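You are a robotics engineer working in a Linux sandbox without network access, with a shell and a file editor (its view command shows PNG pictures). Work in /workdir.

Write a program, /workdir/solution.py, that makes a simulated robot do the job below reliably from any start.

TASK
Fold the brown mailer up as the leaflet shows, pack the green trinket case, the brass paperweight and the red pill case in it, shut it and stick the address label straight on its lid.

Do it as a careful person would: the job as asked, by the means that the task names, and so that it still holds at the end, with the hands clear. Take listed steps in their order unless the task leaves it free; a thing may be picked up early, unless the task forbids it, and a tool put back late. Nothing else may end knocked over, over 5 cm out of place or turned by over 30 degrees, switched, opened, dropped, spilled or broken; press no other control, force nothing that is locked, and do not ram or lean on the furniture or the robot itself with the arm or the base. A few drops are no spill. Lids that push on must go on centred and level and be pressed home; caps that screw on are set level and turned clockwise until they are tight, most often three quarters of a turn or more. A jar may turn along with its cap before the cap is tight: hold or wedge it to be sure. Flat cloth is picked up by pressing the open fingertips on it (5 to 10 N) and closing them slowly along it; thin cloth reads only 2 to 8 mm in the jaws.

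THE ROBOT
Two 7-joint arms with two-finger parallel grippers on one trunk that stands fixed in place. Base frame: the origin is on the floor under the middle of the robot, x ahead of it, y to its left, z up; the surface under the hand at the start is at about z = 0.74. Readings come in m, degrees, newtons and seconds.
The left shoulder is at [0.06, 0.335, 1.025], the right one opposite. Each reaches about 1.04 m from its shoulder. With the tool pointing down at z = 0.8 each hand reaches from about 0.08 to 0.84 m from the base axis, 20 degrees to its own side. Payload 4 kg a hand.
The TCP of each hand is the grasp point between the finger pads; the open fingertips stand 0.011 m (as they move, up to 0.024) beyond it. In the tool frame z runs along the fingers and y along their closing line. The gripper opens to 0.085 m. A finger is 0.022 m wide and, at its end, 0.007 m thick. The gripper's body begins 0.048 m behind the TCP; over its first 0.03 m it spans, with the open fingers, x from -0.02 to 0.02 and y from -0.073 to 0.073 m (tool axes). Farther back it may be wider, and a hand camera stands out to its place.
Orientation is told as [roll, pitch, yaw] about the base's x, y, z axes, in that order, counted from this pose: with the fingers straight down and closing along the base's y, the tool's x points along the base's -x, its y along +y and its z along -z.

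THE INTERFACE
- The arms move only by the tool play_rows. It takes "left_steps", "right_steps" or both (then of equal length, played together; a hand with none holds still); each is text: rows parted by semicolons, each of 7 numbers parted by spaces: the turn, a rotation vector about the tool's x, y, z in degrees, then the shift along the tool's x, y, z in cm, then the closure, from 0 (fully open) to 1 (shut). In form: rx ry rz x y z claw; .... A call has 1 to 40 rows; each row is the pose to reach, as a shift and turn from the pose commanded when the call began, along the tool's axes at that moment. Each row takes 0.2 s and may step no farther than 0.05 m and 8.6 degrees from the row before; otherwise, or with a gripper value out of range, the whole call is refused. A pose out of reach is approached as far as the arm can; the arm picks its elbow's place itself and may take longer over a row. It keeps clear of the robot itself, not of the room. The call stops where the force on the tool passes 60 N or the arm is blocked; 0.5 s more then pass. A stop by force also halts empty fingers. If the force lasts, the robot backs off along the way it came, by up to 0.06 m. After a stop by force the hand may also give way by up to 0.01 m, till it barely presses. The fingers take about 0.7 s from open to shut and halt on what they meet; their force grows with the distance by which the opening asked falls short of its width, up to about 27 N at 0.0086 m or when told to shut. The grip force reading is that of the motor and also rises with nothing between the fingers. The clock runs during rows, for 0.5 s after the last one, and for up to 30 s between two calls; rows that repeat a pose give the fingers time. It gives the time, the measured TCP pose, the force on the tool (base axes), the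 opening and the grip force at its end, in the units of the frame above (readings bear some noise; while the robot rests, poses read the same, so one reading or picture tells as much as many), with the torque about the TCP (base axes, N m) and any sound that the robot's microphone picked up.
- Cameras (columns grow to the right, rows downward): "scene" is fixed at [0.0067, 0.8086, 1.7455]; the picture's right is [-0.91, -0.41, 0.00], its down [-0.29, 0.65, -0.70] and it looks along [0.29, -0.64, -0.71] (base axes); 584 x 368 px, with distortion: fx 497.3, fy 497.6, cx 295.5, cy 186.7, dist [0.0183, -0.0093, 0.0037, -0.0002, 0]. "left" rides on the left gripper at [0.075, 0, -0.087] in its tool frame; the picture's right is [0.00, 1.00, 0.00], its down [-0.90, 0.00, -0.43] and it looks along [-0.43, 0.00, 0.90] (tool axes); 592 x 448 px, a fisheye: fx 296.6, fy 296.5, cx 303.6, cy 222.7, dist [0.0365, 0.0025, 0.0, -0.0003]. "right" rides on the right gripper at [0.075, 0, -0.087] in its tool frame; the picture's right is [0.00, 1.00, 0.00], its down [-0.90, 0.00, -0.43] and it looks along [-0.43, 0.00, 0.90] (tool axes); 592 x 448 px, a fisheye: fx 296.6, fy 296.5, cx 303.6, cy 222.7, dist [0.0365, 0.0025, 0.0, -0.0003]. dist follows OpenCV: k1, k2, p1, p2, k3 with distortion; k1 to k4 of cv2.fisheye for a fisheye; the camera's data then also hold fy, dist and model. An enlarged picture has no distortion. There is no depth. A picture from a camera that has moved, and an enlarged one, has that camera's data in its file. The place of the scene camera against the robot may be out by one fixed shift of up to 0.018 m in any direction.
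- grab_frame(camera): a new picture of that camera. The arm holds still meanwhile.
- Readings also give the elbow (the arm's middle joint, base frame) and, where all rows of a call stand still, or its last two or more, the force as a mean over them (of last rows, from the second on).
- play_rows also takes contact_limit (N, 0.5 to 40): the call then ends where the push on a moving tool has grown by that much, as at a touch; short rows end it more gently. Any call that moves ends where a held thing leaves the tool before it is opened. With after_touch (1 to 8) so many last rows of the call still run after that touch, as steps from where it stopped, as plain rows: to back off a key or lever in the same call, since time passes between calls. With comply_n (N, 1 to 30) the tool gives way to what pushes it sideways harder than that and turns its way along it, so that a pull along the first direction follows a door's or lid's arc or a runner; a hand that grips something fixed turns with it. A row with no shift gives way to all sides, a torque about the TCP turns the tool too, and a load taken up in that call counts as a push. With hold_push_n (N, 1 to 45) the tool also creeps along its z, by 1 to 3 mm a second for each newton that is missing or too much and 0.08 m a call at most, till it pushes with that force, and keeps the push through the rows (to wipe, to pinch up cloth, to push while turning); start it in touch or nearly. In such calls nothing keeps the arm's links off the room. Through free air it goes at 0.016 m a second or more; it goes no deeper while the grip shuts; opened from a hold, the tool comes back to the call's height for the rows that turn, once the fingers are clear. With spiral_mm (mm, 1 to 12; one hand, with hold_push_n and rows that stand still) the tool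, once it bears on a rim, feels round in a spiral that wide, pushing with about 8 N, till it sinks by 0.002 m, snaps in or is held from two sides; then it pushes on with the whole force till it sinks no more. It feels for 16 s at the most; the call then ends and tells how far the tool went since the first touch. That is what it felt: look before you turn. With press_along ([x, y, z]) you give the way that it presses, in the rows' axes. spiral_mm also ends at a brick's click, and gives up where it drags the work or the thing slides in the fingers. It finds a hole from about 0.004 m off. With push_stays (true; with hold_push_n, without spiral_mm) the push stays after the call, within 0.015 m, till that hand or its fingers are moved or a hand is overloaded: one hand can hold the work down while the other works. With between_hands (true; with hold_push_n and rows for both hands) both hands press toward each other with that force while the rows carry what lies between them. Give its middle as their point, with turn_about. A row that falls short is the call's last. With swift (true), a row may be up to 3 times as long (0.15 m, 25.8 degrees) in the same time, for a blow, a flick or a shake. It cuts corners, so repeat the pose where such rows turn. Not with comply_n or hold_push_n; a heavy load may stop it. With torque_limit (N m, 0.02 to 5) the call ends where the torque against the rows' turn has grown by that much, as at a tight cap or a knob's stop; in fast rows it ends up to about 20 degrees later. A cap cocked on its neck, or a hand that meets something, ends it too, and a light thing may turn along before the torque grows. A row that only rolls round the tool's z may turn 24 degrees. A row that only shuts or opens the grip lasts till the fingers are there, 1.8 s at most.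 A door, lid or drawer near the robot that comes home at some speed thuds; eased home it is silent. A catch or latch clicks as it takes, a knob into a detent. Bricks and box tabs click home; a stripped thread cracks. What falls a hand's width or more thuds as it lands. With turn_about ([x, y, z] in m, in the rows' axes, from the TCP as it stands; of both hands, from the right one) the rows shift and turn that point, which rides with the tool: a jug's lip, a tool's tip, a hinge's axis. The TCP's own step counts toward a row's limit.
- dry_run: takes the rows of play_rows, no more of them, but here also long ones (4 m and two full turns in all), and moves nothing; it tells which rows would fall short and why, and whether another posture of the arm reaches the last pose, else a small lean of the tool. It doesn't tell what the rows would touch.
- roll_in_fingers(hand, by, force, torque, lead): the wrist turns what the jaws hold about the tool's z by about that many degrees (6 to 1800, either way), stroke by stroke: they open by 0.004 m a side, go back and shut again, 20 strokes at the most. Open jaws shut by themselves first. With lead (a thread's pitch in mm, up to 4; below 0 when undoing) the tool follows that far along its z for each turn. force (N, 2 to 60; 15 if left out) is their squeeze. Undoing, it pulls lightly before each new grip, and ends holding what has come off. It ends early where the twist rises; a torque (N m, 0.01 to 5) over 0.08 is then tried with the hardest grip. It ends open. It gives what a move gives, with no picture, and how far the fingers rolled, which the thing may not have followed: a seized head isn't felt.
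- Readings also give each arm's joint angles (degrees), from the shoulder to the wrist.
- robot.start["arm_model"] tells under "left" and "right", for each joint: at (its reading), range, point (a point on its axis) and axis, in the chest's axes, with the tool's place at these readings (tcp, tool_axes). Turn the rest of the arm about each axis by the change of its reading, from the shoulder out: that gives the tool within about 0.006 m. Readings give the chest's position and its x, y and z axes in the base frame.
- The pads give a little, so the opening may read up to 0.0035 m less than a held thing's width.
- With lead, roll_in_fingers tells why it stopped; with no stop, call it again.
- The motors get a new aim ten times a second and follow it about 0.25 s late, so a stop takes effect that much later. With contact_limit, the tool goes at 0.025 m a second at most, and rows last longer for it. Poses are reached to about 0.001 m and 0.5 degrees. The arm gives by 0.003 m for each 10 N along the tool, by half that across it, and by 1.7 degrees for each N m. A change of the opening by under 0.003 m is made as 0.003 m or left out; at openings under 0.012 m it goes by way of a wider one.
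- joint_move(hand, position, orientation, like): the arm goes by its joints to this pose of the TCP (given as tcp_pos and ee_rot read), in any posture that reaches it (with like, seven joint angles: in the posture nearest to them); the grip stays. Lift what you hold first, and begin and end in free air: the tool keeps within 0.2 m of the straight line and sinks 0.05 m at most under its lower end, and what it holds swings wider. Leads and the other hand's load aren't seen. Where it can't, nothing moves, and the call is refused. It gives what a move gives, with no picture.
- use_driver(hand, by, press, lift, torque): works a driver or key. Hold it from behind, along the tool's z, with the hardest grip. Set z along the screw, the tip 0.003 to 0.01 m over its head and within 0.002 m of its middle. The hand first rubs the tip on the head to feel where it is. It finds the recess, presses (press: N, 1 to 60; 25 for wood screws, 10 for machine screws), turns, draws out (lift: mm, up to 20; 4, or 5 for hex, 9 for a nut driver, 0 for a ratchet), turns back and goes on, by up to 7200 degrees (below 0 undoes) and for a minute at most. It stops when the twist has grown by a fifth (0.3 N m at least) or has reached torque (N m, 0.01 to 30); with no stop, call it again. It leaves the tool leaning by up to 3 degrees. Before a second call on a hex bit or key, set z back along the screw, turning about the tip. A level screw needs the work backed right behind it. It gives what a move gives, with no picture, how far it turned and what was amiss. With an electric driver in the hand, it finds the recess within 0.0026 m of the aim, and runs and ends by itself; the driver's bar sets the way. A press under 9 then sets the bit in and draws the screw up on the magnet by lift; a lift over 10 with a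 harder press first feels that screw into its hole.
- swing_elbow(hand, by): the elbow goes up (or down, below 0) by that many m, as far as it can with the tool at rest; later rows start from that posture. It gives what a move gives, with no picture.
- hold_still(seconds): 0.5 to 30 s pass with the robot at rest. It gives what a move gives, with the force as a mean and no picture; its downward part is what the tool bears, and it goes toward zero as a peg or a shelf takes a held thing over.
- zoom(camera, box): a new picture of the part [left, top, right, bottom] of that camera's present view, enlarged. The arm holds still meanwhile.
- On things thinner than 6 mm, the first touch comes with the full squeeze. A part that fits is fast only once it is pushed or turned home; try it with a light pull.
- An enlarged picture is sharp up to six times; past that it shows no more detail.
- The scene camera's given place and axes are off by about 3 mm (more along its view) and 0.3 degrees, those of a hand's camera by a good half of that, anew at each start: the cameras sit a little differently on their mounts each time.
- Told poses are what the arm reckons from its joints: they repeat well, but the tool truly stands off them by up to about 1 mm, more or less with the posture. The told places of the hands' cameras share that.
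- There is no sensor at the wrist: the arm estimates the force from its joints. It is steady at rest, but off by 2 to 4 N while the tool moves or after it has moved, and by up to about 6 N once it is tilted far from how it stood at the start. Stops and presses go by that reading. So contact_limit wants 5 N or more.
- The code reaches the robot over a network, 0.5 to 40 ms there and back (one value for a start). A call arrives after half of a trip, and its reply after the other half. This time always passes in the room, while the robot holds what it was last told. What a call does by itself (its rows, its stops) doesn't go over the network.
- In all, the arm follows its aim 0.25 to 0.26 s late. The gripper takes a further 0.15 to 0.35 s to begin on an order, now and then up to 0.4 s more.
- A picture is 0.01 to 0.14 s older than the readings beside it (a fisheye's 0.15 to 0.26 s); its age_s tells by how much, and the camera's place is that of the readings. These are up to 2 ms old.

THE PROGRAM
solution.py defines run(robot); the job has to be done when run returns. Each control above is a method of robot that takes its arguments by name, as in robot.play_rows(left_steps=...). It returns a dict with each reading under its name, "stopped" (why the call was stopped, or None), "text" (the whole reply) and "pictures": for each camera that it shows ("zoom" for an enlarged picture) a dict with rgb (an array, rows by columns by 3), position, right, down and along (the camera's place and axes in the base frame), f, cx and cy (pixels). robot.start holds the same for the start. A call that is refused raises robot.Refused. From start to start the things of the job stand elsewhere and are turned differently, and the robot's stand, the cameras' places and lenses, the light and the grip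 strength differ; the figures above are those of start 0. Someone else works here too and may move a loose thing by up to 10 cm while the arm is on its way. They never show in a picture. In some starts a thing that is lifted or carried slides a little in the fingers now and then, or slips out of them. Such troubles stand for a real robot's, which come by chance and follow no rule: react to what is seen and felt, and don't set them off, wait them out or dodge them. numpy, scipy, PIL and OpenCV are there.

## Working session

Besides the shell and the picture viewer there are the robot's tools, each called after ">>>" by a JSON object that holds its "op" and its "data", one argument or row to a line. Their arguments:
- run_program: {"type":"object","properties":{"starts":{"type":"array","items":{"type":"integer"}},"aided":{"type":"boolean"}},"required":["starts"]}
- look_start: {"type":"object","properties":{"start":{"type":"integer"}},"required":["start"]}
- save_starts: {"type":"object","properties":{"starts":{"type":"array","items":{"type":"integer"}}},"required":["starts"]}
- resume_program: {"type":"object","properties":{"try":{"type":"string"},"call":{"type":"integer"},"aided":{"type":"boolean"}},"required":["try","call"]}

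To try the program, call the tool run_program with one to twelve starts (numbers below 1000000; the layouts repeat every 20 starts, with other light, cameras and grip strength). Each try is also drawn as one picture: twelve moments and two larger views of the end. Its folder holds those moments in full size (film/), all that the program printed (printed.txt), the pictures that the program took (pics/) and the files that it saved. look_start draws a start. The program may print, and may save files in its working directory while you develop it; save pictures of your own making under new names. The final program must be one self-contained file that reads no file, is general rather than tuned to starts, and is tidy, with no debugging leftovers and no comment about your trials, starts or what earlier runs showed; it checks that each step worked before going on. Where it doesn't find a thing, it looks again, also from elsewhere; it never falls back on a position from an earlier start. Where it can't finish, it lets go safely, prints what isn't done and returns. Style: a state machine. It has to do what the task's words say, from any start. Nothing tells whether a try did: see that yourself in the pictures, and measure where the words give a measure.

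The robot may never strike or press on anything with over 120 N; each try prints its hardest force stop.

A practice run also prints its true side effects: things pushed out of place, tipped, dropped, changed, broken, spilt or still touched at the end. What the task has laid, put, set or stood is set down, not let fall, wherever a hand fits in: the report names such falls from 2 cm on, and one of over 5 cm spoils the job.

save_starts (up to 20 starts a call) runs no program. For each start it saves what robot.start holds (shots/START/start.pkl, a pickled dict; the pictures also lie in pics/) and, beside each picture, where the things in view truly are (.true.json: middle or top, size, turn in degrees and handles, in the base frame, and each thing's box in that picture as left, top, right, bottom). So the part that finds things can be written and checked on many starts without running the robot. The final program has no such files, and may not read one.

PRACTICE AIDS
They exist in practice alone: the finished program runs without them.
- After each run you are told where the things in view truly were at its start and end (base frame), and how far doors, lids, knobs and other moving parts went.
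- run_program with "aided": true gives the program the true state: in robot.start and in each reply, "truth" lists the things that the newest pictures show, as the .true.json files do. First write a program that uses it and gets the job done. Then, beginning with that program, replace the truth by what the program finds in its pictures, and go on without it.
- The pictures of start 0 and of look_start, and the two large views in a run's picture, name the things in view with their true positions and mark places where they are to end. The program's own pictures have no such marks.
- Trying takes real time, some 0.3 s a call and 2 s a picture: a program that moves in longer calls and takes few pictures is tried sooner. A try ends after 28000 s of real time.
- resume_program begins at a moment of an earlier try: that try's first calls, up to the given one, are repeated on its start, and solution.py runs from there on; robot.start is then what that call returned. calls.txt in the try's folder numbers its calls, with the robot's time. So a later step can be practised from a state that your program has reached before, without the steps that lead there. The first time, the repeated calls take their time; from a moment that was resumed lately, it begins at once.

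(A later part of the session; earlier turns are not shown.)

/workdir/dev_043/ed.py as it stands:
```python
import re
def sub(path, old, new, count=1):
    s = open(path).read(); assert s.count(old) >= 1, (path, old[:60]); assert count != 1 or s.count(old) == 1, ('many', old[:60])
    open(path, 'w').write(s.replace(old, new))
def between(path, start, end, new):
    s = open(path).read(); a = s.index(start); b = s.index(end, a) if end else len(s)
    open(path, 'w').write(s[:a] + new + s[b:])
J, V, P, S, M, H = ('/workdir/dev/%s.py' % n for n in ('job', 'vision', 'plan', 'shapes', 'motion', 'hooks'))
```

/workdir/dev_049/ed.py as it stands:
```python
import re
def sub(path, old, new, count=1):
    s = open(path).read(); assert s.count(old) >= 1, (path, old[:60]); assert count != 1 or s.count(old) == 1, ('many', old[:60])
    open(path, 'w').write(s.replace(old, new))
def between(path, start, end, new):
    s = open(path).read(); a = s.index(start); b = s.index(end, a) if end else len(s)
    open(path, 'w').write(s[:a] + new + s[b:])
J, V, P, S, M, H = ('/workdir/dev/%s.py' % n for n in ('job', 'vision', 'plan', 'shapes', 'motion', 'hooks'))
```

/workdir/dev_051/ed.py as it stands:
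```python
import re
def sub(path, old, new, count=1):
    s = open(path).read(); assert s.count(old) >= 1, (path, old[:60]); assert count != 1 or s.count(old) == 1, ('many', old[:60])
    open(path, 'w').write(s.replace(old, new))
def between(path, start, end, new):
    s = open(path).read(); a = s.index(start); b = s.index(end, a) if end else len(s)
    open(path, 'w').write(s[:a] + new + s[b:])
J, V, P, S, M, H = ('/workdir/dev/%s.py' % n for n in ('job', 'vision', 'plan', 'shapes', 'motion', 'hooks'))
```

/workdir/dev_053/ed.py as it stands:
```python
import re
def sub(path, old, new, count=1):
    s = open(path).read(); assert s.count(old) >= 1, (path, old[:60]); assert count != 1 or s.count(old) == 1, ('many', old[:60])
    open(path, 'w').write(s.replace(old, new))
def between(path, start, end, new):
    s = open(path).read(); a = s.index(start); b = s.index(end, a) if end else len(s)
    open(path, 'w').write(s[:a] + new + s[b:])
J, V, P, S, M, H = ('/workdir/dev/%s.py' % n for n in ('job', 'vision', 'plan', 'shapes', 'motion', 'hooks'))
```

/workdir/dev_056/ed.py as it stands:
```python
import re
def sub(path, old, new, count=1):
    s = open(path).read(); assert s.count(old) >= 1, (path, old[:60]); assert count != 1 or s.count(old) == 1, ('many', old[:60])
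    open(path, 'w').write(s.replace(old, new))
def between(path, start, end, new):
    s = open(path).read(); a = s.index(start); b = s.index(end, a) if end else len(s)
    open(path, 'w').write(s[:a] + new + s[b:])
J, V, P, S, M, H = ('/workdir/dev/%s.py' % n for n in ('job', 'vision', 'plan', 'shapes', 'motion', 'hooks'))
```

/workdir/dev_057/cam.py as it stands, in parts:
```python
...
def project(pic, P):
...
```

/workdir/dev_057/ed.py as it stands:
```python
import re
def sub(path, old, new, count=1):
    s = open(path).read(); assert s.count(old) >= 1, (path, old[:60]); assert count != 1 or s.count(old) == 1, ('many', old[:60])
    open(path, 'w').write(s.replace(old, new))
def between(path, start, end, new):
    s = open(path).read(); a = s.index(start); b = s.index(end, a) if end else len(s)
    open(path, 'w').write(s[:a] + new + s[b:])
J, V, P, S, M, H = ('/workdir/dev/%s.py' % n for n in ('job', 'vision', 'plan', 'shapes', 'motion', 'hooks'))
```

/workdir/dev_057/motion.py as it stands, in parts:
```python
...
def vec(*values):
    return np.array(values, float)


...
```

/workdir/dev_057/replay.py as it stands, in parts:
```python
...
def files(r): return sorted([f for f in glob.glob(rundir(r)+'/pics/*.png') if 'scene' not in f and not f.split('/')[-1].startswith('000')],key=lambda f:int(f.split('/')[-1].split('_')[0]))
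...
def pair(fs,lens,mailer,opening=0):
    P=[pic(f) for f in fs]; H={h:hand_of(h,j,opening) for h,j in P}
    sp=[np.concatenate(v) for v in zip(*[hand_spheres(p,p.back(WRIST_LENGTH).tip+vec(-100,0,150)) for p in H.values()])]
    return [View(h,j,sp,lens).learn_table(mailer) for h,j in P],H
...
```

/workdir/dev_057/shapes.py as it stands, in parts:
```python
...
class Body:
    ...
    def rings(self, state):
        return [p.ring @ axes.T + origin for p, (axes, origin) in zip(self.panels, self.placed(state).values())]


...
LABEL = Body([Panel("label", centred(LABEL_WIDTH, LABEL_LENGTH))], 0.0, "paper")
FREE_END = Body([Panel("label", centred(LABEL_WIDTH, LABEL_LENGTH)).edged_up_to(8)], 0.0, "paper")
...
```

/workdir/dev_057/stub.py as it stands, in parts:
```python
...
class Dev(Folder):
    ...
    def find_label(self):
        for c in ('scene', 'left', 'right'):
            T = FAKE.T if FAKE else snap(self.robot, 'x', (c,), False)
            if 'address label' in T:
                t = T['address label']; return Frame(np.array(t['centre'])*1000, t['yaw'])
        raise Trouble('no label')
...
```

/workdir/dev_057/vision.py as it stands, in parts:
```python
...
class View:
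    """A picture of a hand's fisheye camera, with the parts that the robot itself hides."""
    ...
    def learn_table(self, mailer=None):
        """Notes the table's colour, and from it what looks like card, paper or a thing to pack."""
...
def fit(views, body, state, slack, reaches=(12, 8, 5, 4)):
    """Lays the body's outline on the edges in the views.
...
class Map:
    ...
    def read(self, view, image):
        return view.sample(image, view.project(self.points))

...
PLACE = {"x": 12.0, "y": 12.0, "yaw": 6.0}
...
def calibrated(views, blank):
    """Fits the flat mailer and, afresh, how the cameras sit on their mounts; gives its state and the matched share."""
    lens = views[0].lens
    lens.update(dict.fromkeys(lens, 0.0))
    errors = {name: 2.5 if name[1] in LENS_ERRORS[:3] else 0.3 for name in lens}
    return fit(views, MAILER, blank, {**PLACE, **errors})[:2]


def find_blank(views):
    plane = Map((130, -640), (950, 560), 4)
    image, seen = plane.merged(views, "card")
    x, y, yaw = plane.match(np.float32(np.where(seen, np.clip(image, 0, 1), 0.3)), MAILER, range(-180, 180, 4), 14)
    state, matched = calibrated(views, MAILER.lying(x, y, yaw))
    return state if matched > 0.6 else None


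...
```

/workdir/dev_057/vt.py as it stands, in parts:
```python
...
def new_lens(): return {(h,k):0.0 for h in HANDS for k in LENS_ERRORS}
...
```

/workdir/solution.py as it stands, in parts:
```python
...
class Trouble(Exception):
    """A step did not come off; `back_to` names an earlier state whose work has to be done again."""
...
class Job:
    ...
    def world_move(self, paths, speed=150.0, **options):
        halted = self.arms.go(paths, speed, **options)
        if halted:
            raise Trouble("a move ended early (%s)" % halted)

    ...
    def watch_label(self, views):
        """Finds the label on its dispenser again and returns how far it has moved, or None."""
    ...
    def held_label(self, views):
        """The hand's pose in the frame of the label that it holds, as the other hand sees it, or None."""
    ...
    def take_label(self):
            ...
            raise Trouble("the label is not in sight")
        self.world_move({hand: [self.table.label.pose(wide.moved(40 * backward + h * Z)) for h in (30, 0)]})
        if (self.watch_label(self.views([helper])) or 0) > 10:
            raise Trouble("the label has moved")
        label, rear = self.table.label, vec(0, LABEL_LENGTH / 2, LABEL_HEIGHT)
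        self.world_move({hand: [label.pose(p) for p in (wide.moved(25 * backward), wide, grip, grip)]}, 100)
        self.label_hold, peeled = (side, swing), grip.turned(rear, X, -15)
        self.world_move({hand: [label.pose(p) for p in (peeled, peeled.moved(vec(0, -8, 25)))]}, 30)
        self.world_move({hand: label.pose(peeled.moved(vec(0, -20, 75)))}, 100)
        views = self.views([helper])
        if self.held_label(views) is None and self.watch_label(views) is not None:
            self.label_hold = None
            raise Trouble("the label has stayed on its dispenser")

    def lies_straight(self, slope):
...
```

```bash
cd /workdir; ls runs | tail -14; for s in 154 156; do d=$(ls -d runs/057*$s*); echo $d; cat $d/printed.txt; grep -n grab_frame $d/calls.txt | tail -40 | cut -c1-120; ls $d/pics | tail -70 | grep png | tr '\n' ' '; done; cat /tmp/a9.py; echo ------; cat /tmp/b1.py
```

```text
056_start144
056_start155
057_start145
057_start148
057_start151
057_start154
057_start156
057_start157
057_start158
057_start159
057_start162
057_start164
057_start173
057_start175
runs/057_start154
Could not raise the front wall: the front wall stands at 8 degrees.
Could not pack the trinket case: the green trinket case is not in the fingers.
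Could not take the label: the label has stayed on its dispenser.
Could not take the label: the label is not in sight.
Could not take the label: the label is not in sight.
Could not take the label: the label is not in sight.
Could not take the label: the label is not in sight.
Could not take the label: the label is not in sight.
Not done: take the label; stick the label on; press the label down; check the result.
366:366 592.6 s grab_frame
367:367 592.7 s grab_frame
371:371 598.7 s grab_frame
372:372 598.9 s grab_frame
376:376 603.5 s grab_frame
377:377 603.6 s grab_frame
384:384 622.6 s grab_frame
385:385 622.7 s grab_frame
388:388 636.7 s grab_frame
389:389 636.8 s grab_frame
393:393 642.8 s grab_frame
394:394 642.9 s grab_frame
401:401 662.0 s grab_frame
402:402 662.2 s grab_frame
405:405 677.3 s grab_frame
406:406 677.5 s grab_frame
410:410 683.0 s grab_frame
411:411 683.1 s grab_frame
431:431 728.4 s grab_frame
432:432 728.5 s grab_frame
437:437 739.7 s grab_frame
438:438 739.8 s grab_frame
443:443 758.7 s grab_frame
446:446 761.3 s grab_frame
451:451 768.9 s grab_frame
460:460 789.9 s grab_frame
461:461 790.0 s grab_frame
466:466 808.9 s grab_frame
475:475 832.9 s grab_frame
476:476 833.0 s grab_frame
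481:481 853.1 s grab_frame
490:490 877.3 s grab_frame
491:491 877.4 s grab_frame
496:496 900.9 s grab_frame
505:505 927.2 s grab_frame
506:506 927.4 s grab_frame
511:511 950.8 s grab_frame
520:520 977.6 s grab_frame
521:521 977.7 s grab_frame
526:526 999.7 s grab_frame
423_right.png 431_left.png 432_right.png 435_left.png 436_right.png 440_left.png 441_right.png 449_left.png 450_right.png 453_left.png 454_right.png 459_left.png 460_right.png 481_left.png 482_right.png 487_left.png 488_right.png 494_right.png 497_right.png 502_right.png 511_left.png 512_right.png 518_right.png 527_left.png 528_right.png 534_right.png 543_left.png 544_right.png 550_right.png 559_left.png 560_right.png 566_right.png 575_left.png 576_right.png 582_left.png runs/057_start156
Could not lay the blank out: a move ended early (stopped in row 9 (right hand): the held thing left the tool; the commanded pose is now the measured one).
Could not pack the trinket case: a move ended early (stopped in row 7 (right hand): the held thing left the tool; the commanded pose is now the measured one).
Could not take the label: the label has stayed on its dispenser.
Could not take the label: the label is not in sight.
Could not take the label: the label is not in sight.
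Could not take the label: the label is not in sight.
Could not take the label: the label is not in sight.
Could not take the label: the label is not in sight.
Not done: take the label; stick the label on; press the label down; check the result.
376:376 605.7 s grab_frame
377:377 605.8 s grab_frame
383:383 624.3 s grab_frame
384:384 624.3 s grab_frame
388:388 630.0 s grab_frame
389:389 630.2 s grab_frame
396:396 649.0 s grab_frame
397:397 649.1 s grab_frame
400:400 662.3 s grab_frame
401:401 662.3 s grab_frame
405:405 668.3 s grab_frame
406:406 668.4 s grab_frame
413:413 686.5 s grab_frame
414:414 686.6 s grab_frame
417:417 701.8 s grab_frame
418:418 701.8 s grab_frame
422:422 705.6 s grab_frame
423:423 705.6 s grab_frame
443:443 747.1 s grab_frame
444:444 747.2 s grab_frame
449:449 759.8 s grab_frame
450:450 759.9 s grab_frame
455:455 777.8 s grab_frame
458:458 781.1 s grab_frame
463:463 788.4 s grab_frame
472:472 814.9 s grab_frame
473:473 815.0 s grab_frame
478:478 835.6 s grab_frame
488:488 855.4 s grab_frame
489:489 855.5 s grab_frame
494:494 876.6 s grab_frame
503:503 901.6 s grab_frame
504:504 901.7 s grab_frame
509:509 938.2 s grab_frame
518:518 959.0 s grab_frame
519:519 959.1 s grab_frame
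524:524 992.6 s grab_frame
533:533 1012.0 s grab_frame
534:534 1012.1 s grab_frame
539:539 1027.4 s grab_frame
435_right.png 443_left.png 444_right.png 447_left.png 448_right.png 452_left.png 453_right.png 461_left.png 462_right.png 465_left.png 466_right.png 470_left.png 471_right.png 493_left.png 494_right.png 499_left.png 500_right.png 505_right.png 508_right.png 514_right.png 523_left.png 524_right.png 530_right.png 543_left.png 544_right.png 550_right.png 559_left.png 560_right.png 566_left.png 575_left.png 576_right.png 582_left.png 591_left.png 592_right.png 597_left.png exec(open('/workdir/dev/replay.py').read())
import multiprocessing as mp, copy
cv2.setNumThreads(1)
TR={0:(493,333,-107),1:(468,310,-89),2:(350,400,-94),3:(465,299,-53),4:(354,390,-62),5:(396,278,-77),6:(563,235,-112),7:(611,217,-60),8:(483,411,-97),9:(634,314,-105),10:(642,188,-64),11:(652,113,-88),12:(642,205,-120),13:(605,348,-113),14:(635,259,-77),15:(564,278,-63),16:(563,251,-73),17:(355,284,-108),18:(646,291,-83),19:(495,230,-105)}
def one(d):
    r=d.split('/')[-1].replace('_start','_'); t=TR[int(r[4:])%20]
    F=files(r); lens=new_lens(); V=sum((pair(F[i:i+2],lens,None,85)[0] for i in (0,2,4)),[])
    b=find_blank(V[:2]); b2,m2=calibrated([v.learn_table(b) for v in V],b)
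    out=[(r,'s%d'%k,v,t) for k,v in enumerate(V)]
    n=[int(f.split('/')[-1].split('_')[0]) for f in F]
    single=[f for f,k in zip(F,n) if k>300 and k-1 not in n and k+1 not in n][-3:]
    if r in ('052_133','050_132'): single=[]
    for f,tag in zip(single,('w0','w1','gone')): out.append((r,tag,pair([f],lens,None,85)[0][0],t))
    if r[:3]=='055':
        for f in F[6:9]: out.append((r,'e',pair([f],lens,None,85)[0][0],t))
    for o in out:
        v=o[2]; v.signs={'paper':v.signs['paper']}; v.colour=None; v.relative=np.float16(v.relative)
    pickle.dump([(a,b_,v.__dict__,t_) for a,b_,v,t_ in out],open('/tmp/lab/%s.pkl'%r,'wb'))
D=sorted(sum((glob.glob('/workdir/runs/%s_start*'%k) for k in ('039','043','050','052','054','055')),[]))
with mp.Pool(2) as p: p.map(one,D)
------
exec(open('/workdir/dev/replay.py').read())
import multiprocessing as mp, copy
cv2.setNumThreads(1)
STRIP=Body([Panel("strip",rectangle(-30,-42,30,122))],0.0,"paper")
p=Panel("label",centred(60,84)); k=p.points[:,1]<8; p.points,p.tangents=p.points[k],p.tangents[k]
FREE=Body([p],0.0,"paper")
def load(f):
    for r,tag,d,t in pickle.load(open(f,'rb')):
        v=View.__new__(View); v.__dict__=d; v.relative=np.float32(v.relative); yield r,tag,v,t
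def one(f):
    out=[]
    for r,tag,view,t in load(f):
        low,high=((220,-60),(780,560)) if tag[0] in 'se' else (vec(*t[:2])-170,vec(*t[:2])+170)
        plane=Map(low,high,3,LABEL_HEIGHT)
        image,seen=plane.merged([view],"paper")
        image=cv2.morphologyEx(np.clip(image,0,1),cv2.MORPH_CLOSE,np.ones((3,3)))
        x,y,yaw=plane.match(np.float32(np.where(seen,image,0.4)),STRIP,range(-170,-5,6),9)
        s,m,d=fit([view],FREE,FREE.lying(x,y,yaw,LABEL_HEIGHT),PLACE,(10,6,4,4))
        fp=plane.footprint(STRIP,s['x'],s['y'],s['yaw'])>0
        out.append((r,tag,np.hypot(x-t[0],y-t[1]),yaw-t[2],np.hypot(s['x']-t[0],s['y']-t[1]),s['yaw']-t[2],m,max(d.values()),d['yaw'],np.where(seen,image,0.4)[fp].mean()))
    return out
if __name__=='__main__':
    with mp.Pool(2) as p: O=sum(p.map(one,sorted(glob.glob('/tmp/lab/*.pkl'))),[])
    pickle.dump(O,open('/tmp/O.pkl','wb'))
    for tag in ('s0','s2','s4','s1','s3','s5','e','w0','w1','gone'):
        A=np.array([o[2:] for o in O if o[1]==tag]); good=(A[:,2]<6)&(abs(A[:,3])<5); acc=(A[:,4]>0.8)&(A[:,5]<2.5)
        g=A[good&acc]
        print(tag,len(A),'accepted true',len(g),'false',[(o[0],*np.round(o[4:],2)) for o,a,b in zip([o for o in O if o[1]==tag],acc,good) if a and not b][:6])
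        if len(g): print('   coarse max %.0f %.0f; err max %.1f yaw sd %.1f max %.1f; matched min %.2f; doubt max %.1f; paper min %.2f'%(g[:,0].max(),abs(g[:,1]).max(),g[:,2].max(),g[:,3].std(),abs(g[:,3]).max(),g[:,4].min(),g[:,5].max(),g[:,7].min()))
        if tag in('s0','e','w0'): print('   missed',[(o[0],*np.round(o[2:],1).tolist()) for o,a in zip([o for o in O if o[1]==tag],acc) if not a])
```

```bash
cd /workdir; python3 -c "
import cv2,numpy as np
A=[cv2.imread('runs/057_start154/pics/%s.png'%n) for n in ('494_right','497_right','502_right','511_left')]
B=[cv2.imread('runs/057_start156/pics/%s.png'%n) for n in ('505_right','508_right','514_right','523_left')]
r=lambda a:cv2.resize(a,(444,336))
cv2.imwrite('v.png',np.vstack([np.hstack([r(a) for a in A]),np.hstack([r(a) for a in B])]))
"; cat dev/shapes.py | sed -n 60,146p; cat dev/main.py; grep -n "def label_grip" -A32 dev/plan.py
```

```text
        self.panels, self.thickness, self.sign = panels, thickness, sign
        self.creases = [p.name for p in panels if p.parent]
        self.owner = np.concatenate([[i] * len(p.points) for i, p in enumerate(panels)])
        self.points = np.vstack([p.points for p in panels])
        self.tangents = np.vstack([p.tangents for p in panels])

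    def lying(self, x, y, yaw, height=0.0):
        plane = np.eye(3), (TABLE + height + self.thickness / 2) * Z
        return {"plane": plane, "x": float(x), "y": float(y), "yaw": float(yaw), **dict.fromkeys(self.creases, 0.0)}

    def placed(self, state):
        """Axes and origin of each panel."""
        frames = {}
        for p in self.panels:
            if p.parent:
                axes, origin = frames[p.parent]
                fold = turn(p.axis, state[p.name])
                frames[p.name] = axes @ fold, origin + axes @ (p.crease - fold @ p.crease)
            else:
                axes, origin = state["plane"]
                sag = cv2.Rodrigues(np.radians([state.get("pitch", 0.0), state.get("roll", 0.0), 0.0]))[0]
                place = vec(state["x"], state["y"], state.get("z", 0))
                frames[p.name] = axes @ sag @ turn(Z, state["yaw"]), origin + axes @ place
        return frames

    def carry(self, state, points, owner):
        axes, origins = (np.array(v) for v in zip(*self.placed(state).values()))
        return np.einsum("nij,nj->ni", axes[owner], points) + origins[owner]

    def rings(self, state):
        return [p.ring @ axes.T + origin for p, (axes, origin) in zip(self.panels, self.placed(state).values())]


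def mailer_panels():
    rim, fold, tip = HALF_DEPTH + WALL, HALF_DEPTH + WALL + LID_LENGTH, HALF_DEPTH + WALL + LID_LENGTH + FLAP_LENGTH
    notch = [(10, -rim), (7, 7 - rim), (2, 10 - rim)]
    ear = [(EAR_HINGE, 60), (150, 60), (152.5, 62), (152.5, 96.5), (127, 110.5), (EAR_HINGE, 112)]
    wing = [(WING_HINGE, 117), (108, 124), (123, 135), (134, 148), (WING_END, 163), (WING_END, 201), (WING_HINGE, 217)]
    panels = [
        Panel("floor", rectangle(-SIDE_HINGE, -HALF_DEPTH, SIDE_HINGE, HALF_DEPTH)),
        Panel("front wall", mirrored([(EAR_HINGE, -HALF_DEPTH), (EAR_HINGE, -rim)] + notch),
              "floor", (0, -HALF_DEPTH), (0, -1)),
        Panel("back wall", rectangle(-EAR_HINGE, HALF_DEPTH, EAR_HINGE, rim), "floor", (0, HALF_DEPTH), (0, 1)),
        Panel("lid", rectangle(-WING_HINGE, rim, WING_HINGE, fold), "back wall", (0, rim), (0, 1)),
        Panel("flap", mirrored([(87.5, fold), (87.5, tip - 20), (85, tip - 10), (77.5, tip - 2.5), (67.5, tip)]),
              "lid", (0, fold), (0, 1))]
    for side, hand in HAND_OF.items():
        def add(name, outline, parent, crease, end=1):
            corners = [(side * x, end * y) for x, y in outline]
            panels.append(Panel(hand + " " + name, corners, parent, (side * crease, 0), (side, 0)))

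        for end, name in END_OF.items():
            add(name + " ear", ear, name + " wall", EAR_HINGE, end)
        add("outer wall", rectangle(SIDE_HINGE, -58, TOP_HINGE, 58), "floor", SIDE_HINGE)
        add("wall top", [(TOP_HINGE, -58), (INNER_HINGE, -54), (INNER_HINGE, 54), (TOP_HINGE, 58)],
            hand + " outer wall", TOP_HINGE)
        add("inner wall", [(INNER_HINGE, -54), (SIDE_END, -51), (SIDE_END, 51), (INNER_HINGE, 54)],
            hand + " wall top", INNER_HINGE)
        add("wing", wing, "lid", WING_HINGE)
    return panels


MAILER = Body(mailer_panels(), CARD, "card")
LABEL = Body([Panel("label", centred(LABEL_WIDTH, LABEL_LENGTH))], 0.0, "paper")
FREE_END = Body([Panel("label", centred(LABEL_WIDTH, LABEL_LENGTH)).edged_up_to(8)], 0.0, "paper")
LABEL_AND_ROLL = Body([Panel("strip", rectangle(-30, -42, 30, 122))], 0.0, "paper")
BENT_LABEL = Body([Panel("rear", rectangle(-30, 18, 30, 42)),
                   Panel("middle", rectangle(-30, -8, 30, 18), "rear", (0, 18), (0, -1)),
                   Panel("front", rectangle(-30, -42, 30, -8), "middle", (0, -8), (0, -1))], 0.0, "paper")
GREEN, BRASS, RED = "green trinket case", "brass paperweight", "red pill case"
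ITEM_SIZE = {GREEN: (40.0, 72.0), BRASS: (43.0, 43.0), RED: (48.0, 48.0)}
ITEM_HEIGHT = 18.0
ITEM_BODY = {name: Body([Panel(name, circle(width / 2) if width == length else centred(width, length))], 0.0, "item")
             for name, (width, length) in ITEM_SIZE.items()}
INSIDE, OUTSIDE = (-93, -53, 93, 53), (-105, -59, 105, 59)


def frame_of(state):
    return Frame((state["x"], state["y"], TABLE), state["yaw"])


def clearance(frame, rectangles, points):
    """How far each point lies outside all the rectangles; negative inside."""
    local = frame.local(np.reshape(points, (-1, 3)))[:, None, :2]
    sides = np.array(rectangles, float)
    beyond = np.maximum(sides[:, :2] - local, local - sides[:, 2:])
    return (np.linalg.norm(np.maximum(beyond, 0), axis=2) + np.minimum(beyond.max(2), 0)).min(1)


def run(robot):
    job, state, upset, failures = Job(robot), "find the things", False, dict.fromkeys(STATES, 0)
    while state != "done":
        action, arguments, stage, following = STATES[state]
        try:
            if upset:
                job.recover(stage)
            action(job, *arguments)
            state, upset = following, False
        except (Trouble, robot.Refused) as trouble:
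            print("Could not %s: %s." % (state, trouble))
            failures[state] += 1
            if failures[state] == ATTEMPTS:
                break
            state, upset = getattr(trouble, "back_to", None) or state, True
    else:
        return
    try:
        job.give_up()
    except (Trouble, robot.Refused) as trouble:
        print("Could not take the hands clear: %s." % trouble)
    print("Not done: %s." % "; ".join(list(STATES)[list(STATES).index(state):]))
105:def label_grip(side, swing, dip=0.0):
106-    """The hand that pinches a front corner of the label, pointing inward by `swing` and down by `dip`."""
107-    heading = vec(-side * sin(swing), cos(swing), 0)
108-    corner = vec(side * LABEL_WIDTH / 2, -LABEL_LENGTH / 2, 0)
109-    return Pose(corner + 19 * unit(vec(-side, 1, 0)),
110-                aim(heading * cos(dip) - Z * sin(dip), -side * np.cross(heading, Z)))
111-
112-
113-def label_sloping(grip, slope, height):
114-    """The hand that holds the label straight, with its rear edge at `height` over its spot on the lid."""
115-    return grip.turned(vec(0, LABEL_LENGTH / 2, 0), X, -slope).moved(LABEL_SPOT + height * Z)
116-
117-
118-def label_laid(grip, slope):
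119-    """The hand that holds the label curved, so that its rear part lies flat on its spot."""
120-    flat, pinched = 21.0, 9.0
121-    radius = (LABEL_LENGTH / 2 - grip.tip[1] - flat - pinched) / math.radians(slope)
122-    tip = vec(grip.tip[0], LABEL_LENGTH / 2 - flat - radius * sin(slope) - pinched * cos(slope),
123-              radius * (1 - cos(slope)) + pinched * sin(slope))
124-    return Pose(LABEL_SPOT + tip, turn(X, -slope) @ grip.axes)
125-
126-
127-def label_slopes(swing):
128-    """The hand's slope at the first touch and with the label laid; more swing brings its knuckle nearer the lid."""
129-    return max(30.0, 1.3 * swing - 45), max(32.0, 1.3 * swing - 30)
130-
131-
132-def touching(point, normal, axes, press=0.0):
133-    """The shut hand whose tip touches the card at `point`, from the side that `normal` points to."""
134-    half = 11 * abs(normal @ axes[:, 0]) + 7 * abs(normal @ axes[:, 1])
135-    return Pose(point + normal * (half + CARD / 2 - press), axes)
136-
137-
```

View /workdir/v.png

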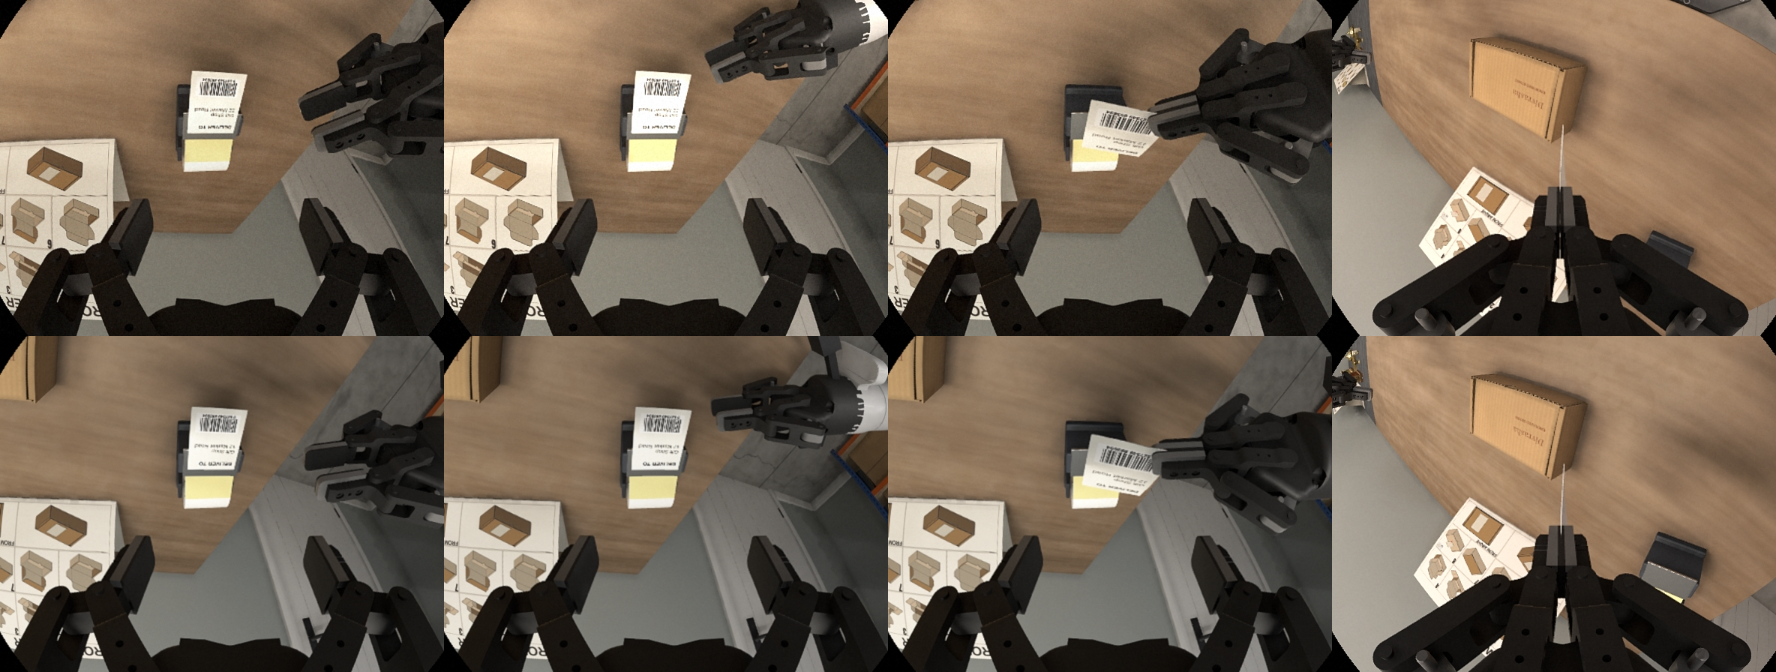

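```bash
cd /workdir; cat > /tmp/c1.py <<'EOF'
exec(open('/workdir/dev/replay.py').read())
import multiprocessing as mp
cv2.setNumThreads(1)
def load(f):
    for r,tag,d,t in pickle.load(open(f,'rb')):
        v=View.__new__(View); v.__dict__=d; v.relative=np.float32(v.relative); yield r,tag,v,t
def judge(r,W,t):
    o=vec(*t[:2]); known=find_label([W['w1']],o-170,o+170) or find_label([W['w0']],o-170,o+170)
    if known is None: return (r,None)
    out=[r]
    for tag in ('w0','gone'):
        s,m,d=fit([W[tag]],FREE_END,known,PLACE,(6,4,4))
        f=find_label([W[tag]],o-170,o+170)
        out.append((round(m,2),round(np.hypot(s['x']-known['x'],s['y']-known['y']),1),round(s['yaw']-known['yaw'],1),round(max(d.values()),1),
                    None if f is None else (round(np.hypot(f['x']-known['x'],f['y']-known['y']),1),round(f['yaw']-known['yaw'],1))))
    return tuple(out)
def one(f):
    L=list(load(f)); W={tag:v for r,tag,v,t in L}
    return judge(L[0][0],W,L[0][3]) if 'gone' in W else (L[0][0],None)
TR={0:(493,333,-107),1:(468,310,-89),2:(350,400,-94),3:(465,299,-53),4:(354,390,-62),5:(396,278,-77),6:(563,235,-112),7:(611,217,-60),8:(483,411,-97),9:(634,314,-105),10:(642,188,-64),11:(652,113,-88),12:(642,205,-120),13:(605,348,-113),14:(635,259,-77),15:(564,278,-63),16:(563,251,-73),17:(355,284,-108),18:(646,291,-83),19:(495,230,-105)}
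def two(d):
    r=d.split('/')[-1].replace('_start','_'); t=TR[int(r[4:])%20]
    F=files(r); lens=new_lens(); V=sum((pair(F[i:i+2],lens,None,85)[0] for i in (0,2,4)),[])
    b=find_blank(V[:2]); calibrated([v.learn_table(b) for v in V],b)
    n=[int(f.split('/')[-1].split('_')[0]) for f in F]
    single=[f for f,k in zip(F,n) if k>300 and k-1 not in n and k+1 not in n]
    single=single[-8:-5] if r in('057_154','057_156') else single[-3:]
    return judge(r,{tag:pair([f],lens,None,85)[0][0] for f,tag in zip(single,('w0','w1','gone'))},t)
if __name__=='__main__':
    with mp.Pool(2) as p:
        O=p.map(one,sorted(glob.glob('/tmp/lab/*.pkl')))+p.map(two,sorted(glob.glob('/workdir/runs/057_start*')))
    G=[o for o in O if o[1]]
    print(len(O),len(G))
    print('waiting: min matched',min(o[1][0] for o in G),'max shift',max(o[1][1] for o in G),'max yaw',max(abs(o[1][2]) for o in G))
    print([ (o[0],o[1][:4]) for o in G if o[1][0]<0.9])
    for o in sorted(G,key=lambda o:-o[2][0])[:10]: print(o[0],o[2])
    print('finder fires:',[(o[0],o[2][4]) for o in G if o[2][4]])
EOF
time python3 /tmp/c1.py 2>&1 | sed 's/np.float64//g' | tail -20
```

```text
48 42
waiting: min matched 1.0 max shift 0.3 max yaw 0.4
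[]
057_145 ((0.65), (0.6), 0.3, (2.1), None)
050_124 ((0.62), (2.4), -0.6, (2.4), None)
052_125 ((0.62), (0.4), -0.6, (2.2), None)
054_144 ((0.62), (3.8), -0.1, (2.3), None)
057_164 ((0.62), (2.4), -0.2, (2.2), None)
054_143 ((0.5), (9.8), -1.9, (2.1), None)
052_123 ((0.27), (6.2), 1.0, (4.3), None)
050_121 ((0.12), (6.8), -1.4, (12.0), None)
050_135 ((0.08), (0.9), 0.0, (10.7), None)
057_175 ((0.08), (0.7), 0.0, (10.7), None)
finder fires: []
real	0m41.559s
user	0m58.838s
sys	0m8.508s
```

```bash
cd /workdir; cat > /tmp/c2.py <<'EOF'
exec(open('/tmp/c1.py').read().split("if __name__")[0])
ims=[]
for r in ('057_145','057_164','052_125','054_144','054_143','057_154'):
    t=TR[int(r[4:])%20]
    F=files(r); lens=new_lens(); V=sum((pair(F[i:i+2],lens,None,85)[0] for i in (0,2,4)),[])
    b=find_blank(V[:2]); calibrated([v.learn_table(b) for v in V],b)
    n=[int(f.split('/')[-1].split('_')[0]) for f in F]
    single=[f for f,k in zip(F,n) if k>300 and k-1 not in n and k+1 not in n]
    single=single[-8:-5] if r in('057_154','057_156') else single[-3:]
    W=[pair([f],lens,None,85)[0][0] for f in single]; o=vec(*t[:2])
    known=find_label([W[1]],o-170,o+170)
    im=cv2.imread(single[2]); px=W[2].project(LABEL.rings(known)[0])
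    cv2.polylines(im,[np.int32(px)],True,(0,0,255),1)
    c=np.int32(px.mean(0)); im=cv2.copyMakeBorder(im,150,150,150,150,0)[c[1]+30:c[1]+270,c[0]+30:c[0]+270]
    ims.append(im)
cv2.imwrite('v.png',np.hstack(ims))
EOF
python3 /tmp/c2.py
```

```text
(no output)
```

View /workdir/v.png

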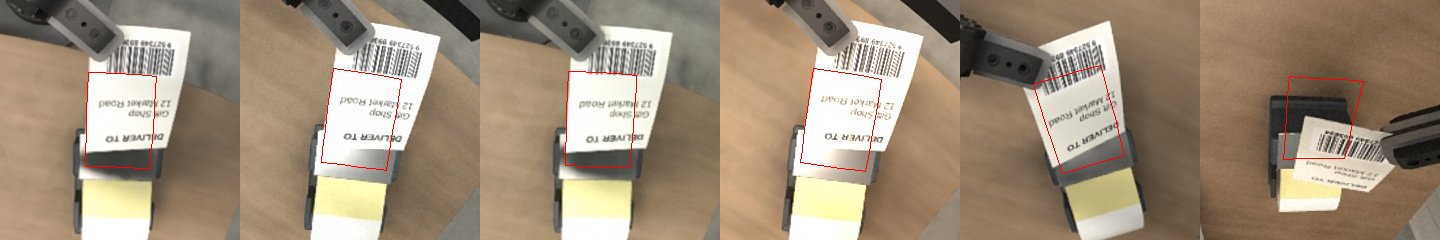

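```bash
cd /workdir; python3 - <<'EOF'
exec(open('dev/ed.py').read())
sub(J,'''        self.world_move({hand: label.pose(peeled.moved(vec(0, -20, 75)))}, 100)
        views = self.views([helper])
        if self.held_label(views) is None and self.watch_label(views) is not None:
            self.label_hold = None
            raise Trouble("the label has stayed on its dispenser")
''','''        self.check_peeled(hand, helper, [label.pose(peeled.moved(s)) for s in (vec(0, -20, 75), 40 * backward + 100 * Z)])

    def check_peeled(self, hand, helper, poses):
        """A held label may look like one on the dispenser behind it, but it moves on with the hand."""
        for pose in poses:
            self.world_move({hand: pose}, 100)
            views = self.views([helper])
            moved = None if self.held_label(views) else self.watch_label(views)
            if moved is None:
                return
        if moved < 4:
            self.label_hold = None
            raise Trouble("the label has stayed on its dispenser")
''')
sub(J,'''        self.check_peeled(hand, helper, [label.pose(peeled.moved(s)) for s in (vec(0, -20, 75), 40 * backward + 100 * Z)])
''','''        lifts = vec(0, -20, 75), 40 * backward + 100 * Z
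        self.check_peeled(hand, helper, [label.pose(peeled.moved(lift)) for lift in lifts])
''')
EOF
cat dev/{motion,shapes,vision,plan,job,main}.py > solution.py; awk 'length>120' solution.py; python3 -c "import ast;ast.parse(open('solution.py').read())"; grep -n "^class Pose" -A12 solution.py; grep -n "__len__\|__bool__" solution.py; mkdir -p dev_058; cp dev/{motion,shapes,vision,plan,job,main}.py dev_058/; cp solution.py dev_058/
```

```text
60:class Pose:
61-    """A hand: the point between its fingertips (mm), its axes and its opening (mm)."""
62-
63-    def __init__(self, tip, axes, opening=0.0):
64-        self.tip, self.axes, self.opening = np.array(tip, float), np.array(axes, float), float(opening)
65-
66-    @property
67-    def tcp(self):
68-        return self.tip - self.axes[:, 2] * finger_reach(max(self.opening, 0.0))
69-
70-    def moved(self, shift):
71-        return Pose(self.tip + shift, self.axes, self.opening)
72-
```

>>> {"op": "run_program", "data": {
  "starts": [174,176,160,161,163,165,166,167,168,169,170,171]
}}

```text
start 174: the program ran to its end; ended at 794 s after 465 calls; force stops 0; side effects: none; picture: runs/058_start174/film.png
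truly, at the start (base frame, m): brown mailer middle [0.45, 0.023, 0.741], turned -109.0 degrees; green trinket case middle [0.466, -0.235, 0.748], turned -173.0 degrees; brown mailer inside top [0.453, 0.022, 0.743], turned -109.0 degrees; brass paperweight middle [0.539, -0.324, 0.748], turned 31.0 degrees; red pill case middle [0.718, -0.199, 0.749], turned 92.0 degrees; address label middle [0.635, 0.259, 0.815], turned -77.0 degrees; brown mailer left outer wall middle [0.492, 0.149, 0.741], turned to -0.0 degrees (shut 90.0, open 0.0); brown mailer front wall middle [0.369, 0.051, 0.741], turned to 0.0 degrees (shut 90.0, open 0.0); brown mailer left front ear middle [0.41, 0.169, 0.741], turned to -0.0 degrees (shut 90.0, open 0.0); brown mailer left wall top middle [0.502, 0.18, 0.741], turned to 0.0 degrees (shut 90.0, open 0.0); brown mailer back wall middle [0.531, -0.004, 0.741], turned to -0.0 degrees (shut 90.0, open 0.0); brown mailer left back ear middle [0.569, 0.115, 0.741], turned to 0.0 degrees (shut 90.0, open 0.0); brown mailer left inner wall middle [0.512, 0.21, 0.741], turned to 0.0 degrees (shut 90.0, open 0.0); brown mailer right outer wall middle [0.407, -0.102, 0.741], turned to -0.0 degrees (shut 90.0, open 0.0); brown mailer left lid wing middle [0.647, 0.076, 0.741], turned to 0.0 degrees (shut 90.0, open 0.0); brown mailer right front ear middle [0.33, -0.068, 0.741], turned to -0.0 degrees (shut 90.0, open 0.0)
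truly, at the end (base frame, m): brown mailer middle [0.514, -0.093, 0.741], turned -86.0 degrees; address label middle [0.515, -0.112, 0.799], turned -85.0 degrees; brown mailer right wall top middle [0.52, -0.193, 0.799], turned to 91.1 degrees (shut 90.0, open 0.0); brown mailer lid middle [0.514, -0.093, 0.797], turned to 91.5 degrees (shut 90.0, open 0.0); brown mailer right lid wing middle [0.52, -0.182, 0.776], turned to 95.8 degrees (shut 90.0, open 0.0); brown mailer left wall top middle [0.507, 0.007, 0.8], turned to 90.0 degrees (shut 90.0, open 0.0); brown mailer right inner wall middle [0.52, -0.189, 0.771], turned to 88.2 degrees (shut 90.0, open 0.0); brown mailer right outer wall middle [0.52, -0.196, 0.771], turned to 89.5 degrees (shut 90.0, open 0.0); brown mailer left outer wall middle [0.507, 0.01, 0.771], turned to 89.5 degrees (shut 90.0, open 0.0); brown mailer back wall middle [0.569, -0.089, 0.771], turned to 90.9 degrees (shut 90.0, open 0.0); brown mailer left lid wing middle [0.509, -0.003, 0.776], turned to 95.7 degrees (shut 90.0, open 0.0); brown mailer left inner wall middle [0.508, 0.003, 0.771], turned to 89.3 degrees (shut 90.0, open 0.0); brown mailer tuck flap middle [0.46, -0.096, 0.769], turned to 88.1 degrees (shut 90.0, open 0.0); brown mailer front wall middle [0.457, -0.096, 0.77], turned to 89.4 degrees (shut 90.0, open 0.0); label dispenser middle [0.707, 0.276, 0.782], turned -77.0 degrees; mailer leaflet middle [0.911, -0.045, 0.873], turned -79.0 degrees
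truly, parts that move: brown mailer left outer wall turns from 90 (shut) to 0 (open) degrees: -0 at the start, -0.1 to 90.5 on the way, 89.5 at the end; brown mailer front wall turns from 90 (shut) to 0 (open) degrees: 0 at the start, 0 to 159.5 on the way, 89.4 at the end; brown mailer left front ear turns from 90 (shut) to 0 (open) degrees: -0 at the start, -73.6 to 150.8 on the way, 89.5 at the end; brown mailer left wall top turns from 90 (shut) to 0 (open) degrees: 0 at the start, -0.1 to 93.2 on the way, 90 at the end; brown mailer back wall turns from 90 (shut) to 0 (open) degrees: -0 at the start, -0 to 151.6 on the way, 90.9 at the end; brown mailer left back ear turns from 90 (shut) to 0 (open) degrees: 0 at the start, -41.7 to 150.7 on the way, 89.5 at the end; brown mailer left inner wall turns from 90 (shut) to 0 (open) degrees: 0 at the start, 0 to 127 on the way, 89.3 at the end; brown mailer right outer wall turns from 90 (shut) to 0 (open) degrees: -0 at the start, -0 to 90.5 on the way, 89.5 at the end
Could not raise the front wall: the front wall stands at 10 degrees.
The mailer is packed and shut; the label lies 1.2 degrees askew.

start 176: the program ran to its end; ended at 829 s after 469 calls; force stops 0; side effects: none; picture: runs/058_start176/film.png
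truly, at the start (base frame, m): brown mailer middle [0.486, -0.059, 0.741], turned -73.0 degrees; green trinket case middle [0.63, -0.354, 0.748], turned -19.0 degrees; brown mailer inside top [0.49, -0.058, 0.743], turned -73.0 degrees; brass paperweight middle [0.518, -0.333, 0.748], turned -115.0 degrees; red pill case middle [0.417, -0.387, 0.749], turned -171.0 degrees; address label middle [0.563, 0.251, 0.815], turned -73.0 degrees; brown mailer left back ear middle [0.529, 0.085, 0.741], turned to 0.0 degrees (shut 90.0, open 0.0); brown mailer left lid wing middle [0.615, 0.099, 0.741], turned to 0.0 degrees (shut 90.0, open 0.0); brown mailer left outer wall middle [0.447, 0.067, 0.741], turned to -0.0 degrees (shut 90.0, open 0.0); brown mailer left wall top middle [0.437, 0.098, 0.741], turned to 0.0 degrees (shut 90.0, open 0.0); brown mailer left inner wall middle [0.428, 0.129, 0.741], turned to 0.0 degrees (shut 90.0, open 0.0); label dispenser middle [0.634, 0.273, 0.782], turned -73.0 degrees; brown mailer back wall middle [0.568, -0.034, 0.741], turned to -0.0 degrees (shut 90.0, open 0.0); brown mailer lid middle [0.648, -0.009, 0.741], turned to -0.0 degrees (shut 90.0, open 0.0); brown mailer left front ear middle [0.369, 0.035, 0.741], turned to -0.0 degrees (shut 90.0, open 0.0); brown mailer tuck flap middle [0.724, 0.014, 0.741], turned to -0.0 degrees (shut 90.0, open 0.0)
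truly, at the end (base frame, m): brown mailer middle [0.524, -0.069, 0.741], turned -87.0 degrees; address label middle [0.529, -0.087, 0.799], turned -86.0 degrees; brown mailer right wall top middle [0.529, -0.169, 0.799], turned to 91.2 degrees (shut 90.0, open 0.0); brown mailer lid middle [0.525, -0.069, 0.797], turned to 91.5 degrees (shut 90.0, open 0.0); brown mailer right lid wing middle [0.529, -0.159, 0.776], turned to 95.5 degrees (shut 90.0, open 0.0); brown mailer left wall top middle [0.518, 0.031, 0.8], turned to 88.3 degrees (shut 90.0, open 0.0); brown mailer right inner wall middle [0.529, -0.165, 0.771], turned to 88.1 degrees (shut 90.0, open 0.0); brown mailer right outer wall middle [0.53, -0.172, 0.771], turned to 89.5 degrees (shut 90.0, open 0.0); brown mailer left outer wall middle [0.518, 0.034, 0.771], turned to 89.5 degrees (shut 90.0, open 0.0); brown mailer back wall middle [0.58, -0.066, 0.771], turned to 90.9 degrees (shut 90.0, open 0.0); brown mailer left lid wing middle [0.52, 0.021, 0.776], turned to 95.7 degrees (shut 90.0, open 0.0); brown mailer left inner wall middle [0.519, 0.027, 0.771], turned to 91.0 degrees (shut 90.0, open 0.0); brown mailer tuck flap middle [0.47, -0.072, 0.769], turned to 88.0 degrees (shut 90.0, open 0.0); brown mailer front wall middle [0.467, -0.072, 0.77], turned to 89.4 degrees (shut 90.0, open 0.0); label dispenser middle [0.634, 0.273, 0.782], turned -73.0 degrees; mailer leaflet middle [0.913, -0.034, 0.873], turned -78.0 degrees
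truly, parts that move: brown mailer left back ear turns from 90 (shut) to 0 (open) degrees: 0 at the start, -42 to 148.3 on the way, 89.5 at the end; brown mailer left lid wing turns from 90 (shut) to 0 (open) degrees: 0 at the start, 0 to 166.6 on the way, 95.7 at the end; brown mailer left outer wall turns from 90 (shut) to 0 (open) degrees: -0 at the start, -0.1 to 90.5 on the way, 89.5 at the end; brown mailer left wall top turns from 90 (shut) to 0 (open) degrees: 0 at the start, 0 to 91.8 on the way, 88.3 at the end; brown mailer left inner wall turns from 90 (shut) to 0 (open) degrees: 0 at the start, 0 to 127.2 on the way, 91 at the end; brown mailer back wall turns from 90 (shut) to 0 (open) degrees: -0 at the start, -0 to 151.6 on the way, 90.9 at the end; brown mailer lid turns from 90 (shut) to 0 (open) degrees: -0 at the start, -17.1 to 91.5 on the way, 91.5 at the end; brown mailer left front ear turns from 90 (shut) to 0 (open) degrees: -0 at the start, -74.7 to 149.9 on the way, 89.5 at the end
Could not pack the pill case: the red pill case is not in the fingers.
The mailer is packed and shut; the label lies 1.3 degrees askew.

start 160: the program ran to its end; ended at 743 s after 437 calls; force stops 0; side effects: none; picture: runs/058_start160/film.png
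truly, at the start (base frame, m): brown mailer middle [0.448, -0.01, 0.741], turned -55.0 degrees; green trinket case middle [0.625, -0.235, 0.748], turned 74.0 degrees; brown mailer inside top [0.452, -0.008, 0.743], turned -55.0 degrees; brass paperweight middle [0.458, -0.35, 0.748], turned -109.0 degrees; red pill case middle [0.338, -0.247, 0.749], turned 55.0 degrees; address label middle [0.493, 0.333, 0.815], turned -107.0 degrees; brown mailer back wall middle [0.519, 0.039, 0.741], turned to -0.0 degrees (shut 90.0, open 0.0); brown mailer lid middle [0.587, 0.087, 0.741], turned to -0.0 degrees (shut 90.0, open 0.0); brown mailer left lid wing middle [0.523, 0.18, 0.741], turned to 0.0 degrees (shut 90.0, open 0.0); brown mailer left back ear middle [0.446, 0.141, 0.741], turned to 0.0 degrees (shut 90.0, open 0.0); brown mailer tuck flap middle [0.653, 0.133, 0.741], turned to -0.0 degrees (shut 90.0, open 0.0); brown mailer right lid wing middle [0.653, -0.005, 0.741], turned to 0.0 degrees (shut 90.0, open 0.0); brown mailer right back ear middle [0.589, -0.064, 0.741], turned to 0.0 degrees (shut 90.0, open 0.0); brown mailer left outer wall middle [0.372, 0.099, 0.741], turned to -0.0 degrees (shut 90.0, open 0.0); brown mailer right front ear middle [0.451, -0.161, 0.741], turned to -0.0 degrees (shut 90.0, open 0.0); brown mailer right inner wall middle [0.561, -0.171, 0.741], turned to 0.0 degrees (shut 90.0, open 0.0)
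truly, at the end (base frame, m): brown mailer middle [0.517, -0.102, 0.741], turned -87.0 degrees; address label middle [0.519, -0.122, 0.799], turned -86.0 degrees; brown mailer right wall top middle [0.523, -0.202, 0.799], turned to 90.9 degrees (shut 90.0, open 0.0); brown mailer lid middle [0.518, -0.102, 0.797], turned to 91.5 degrees (shut 90.0, open 0.0); brown mailer right lid wing middle [0.523, -0.192, 0.776], turned to 96.5 degrees (shut 90.0, open 0.0); brown mailer left wall top middle [0.511, -0.002, 0.8], turned to 90.0 degrees (shut 90.0, open 0.0); brown mailer right inner wall middle [0.523, -0.199, 0.771], turned to 88.4 degrees (shut 90.0, open 0.0); brown mailer right outer wall middle [0.524, -0.206, 0.771], turned to 89.5 degrees (shut 90.0, open 0.0); brown mailer left outer wall middle [0.511, 0.001, 0.771], turned to 89.5 degrees (shut 90.0, open 0.0); brown mailer back wall middle [0.573, -0.099, 0.771], turned to 90.9 degrees (shut 90.0, open 0.0); brown mailer left lid wing middle [0.513, -0.013, 0.776], turned to 97.5 degrees (shut 90.0, open 0.0); brown mailer left inner wall middle [0.512, -0.006, 0.771], turned to 89.3 degrees (shut 90.0, open 0.0); brown mailer tuck flap middle [0.464, -0.106, 0.769], turned to 88.0 degrees (shut 90.0, open 0.0); brown mailer front wall middle [0.461, -0.106, 0.77], turned to 89.4 degrees (shut 90.0, open 0.0); label dispenser middle [0.565, 0.311, 0.782], turned -107.0 degrees; mailer leaflet middle [0.844, -0.035, 0.873], turned -81.0 degrees
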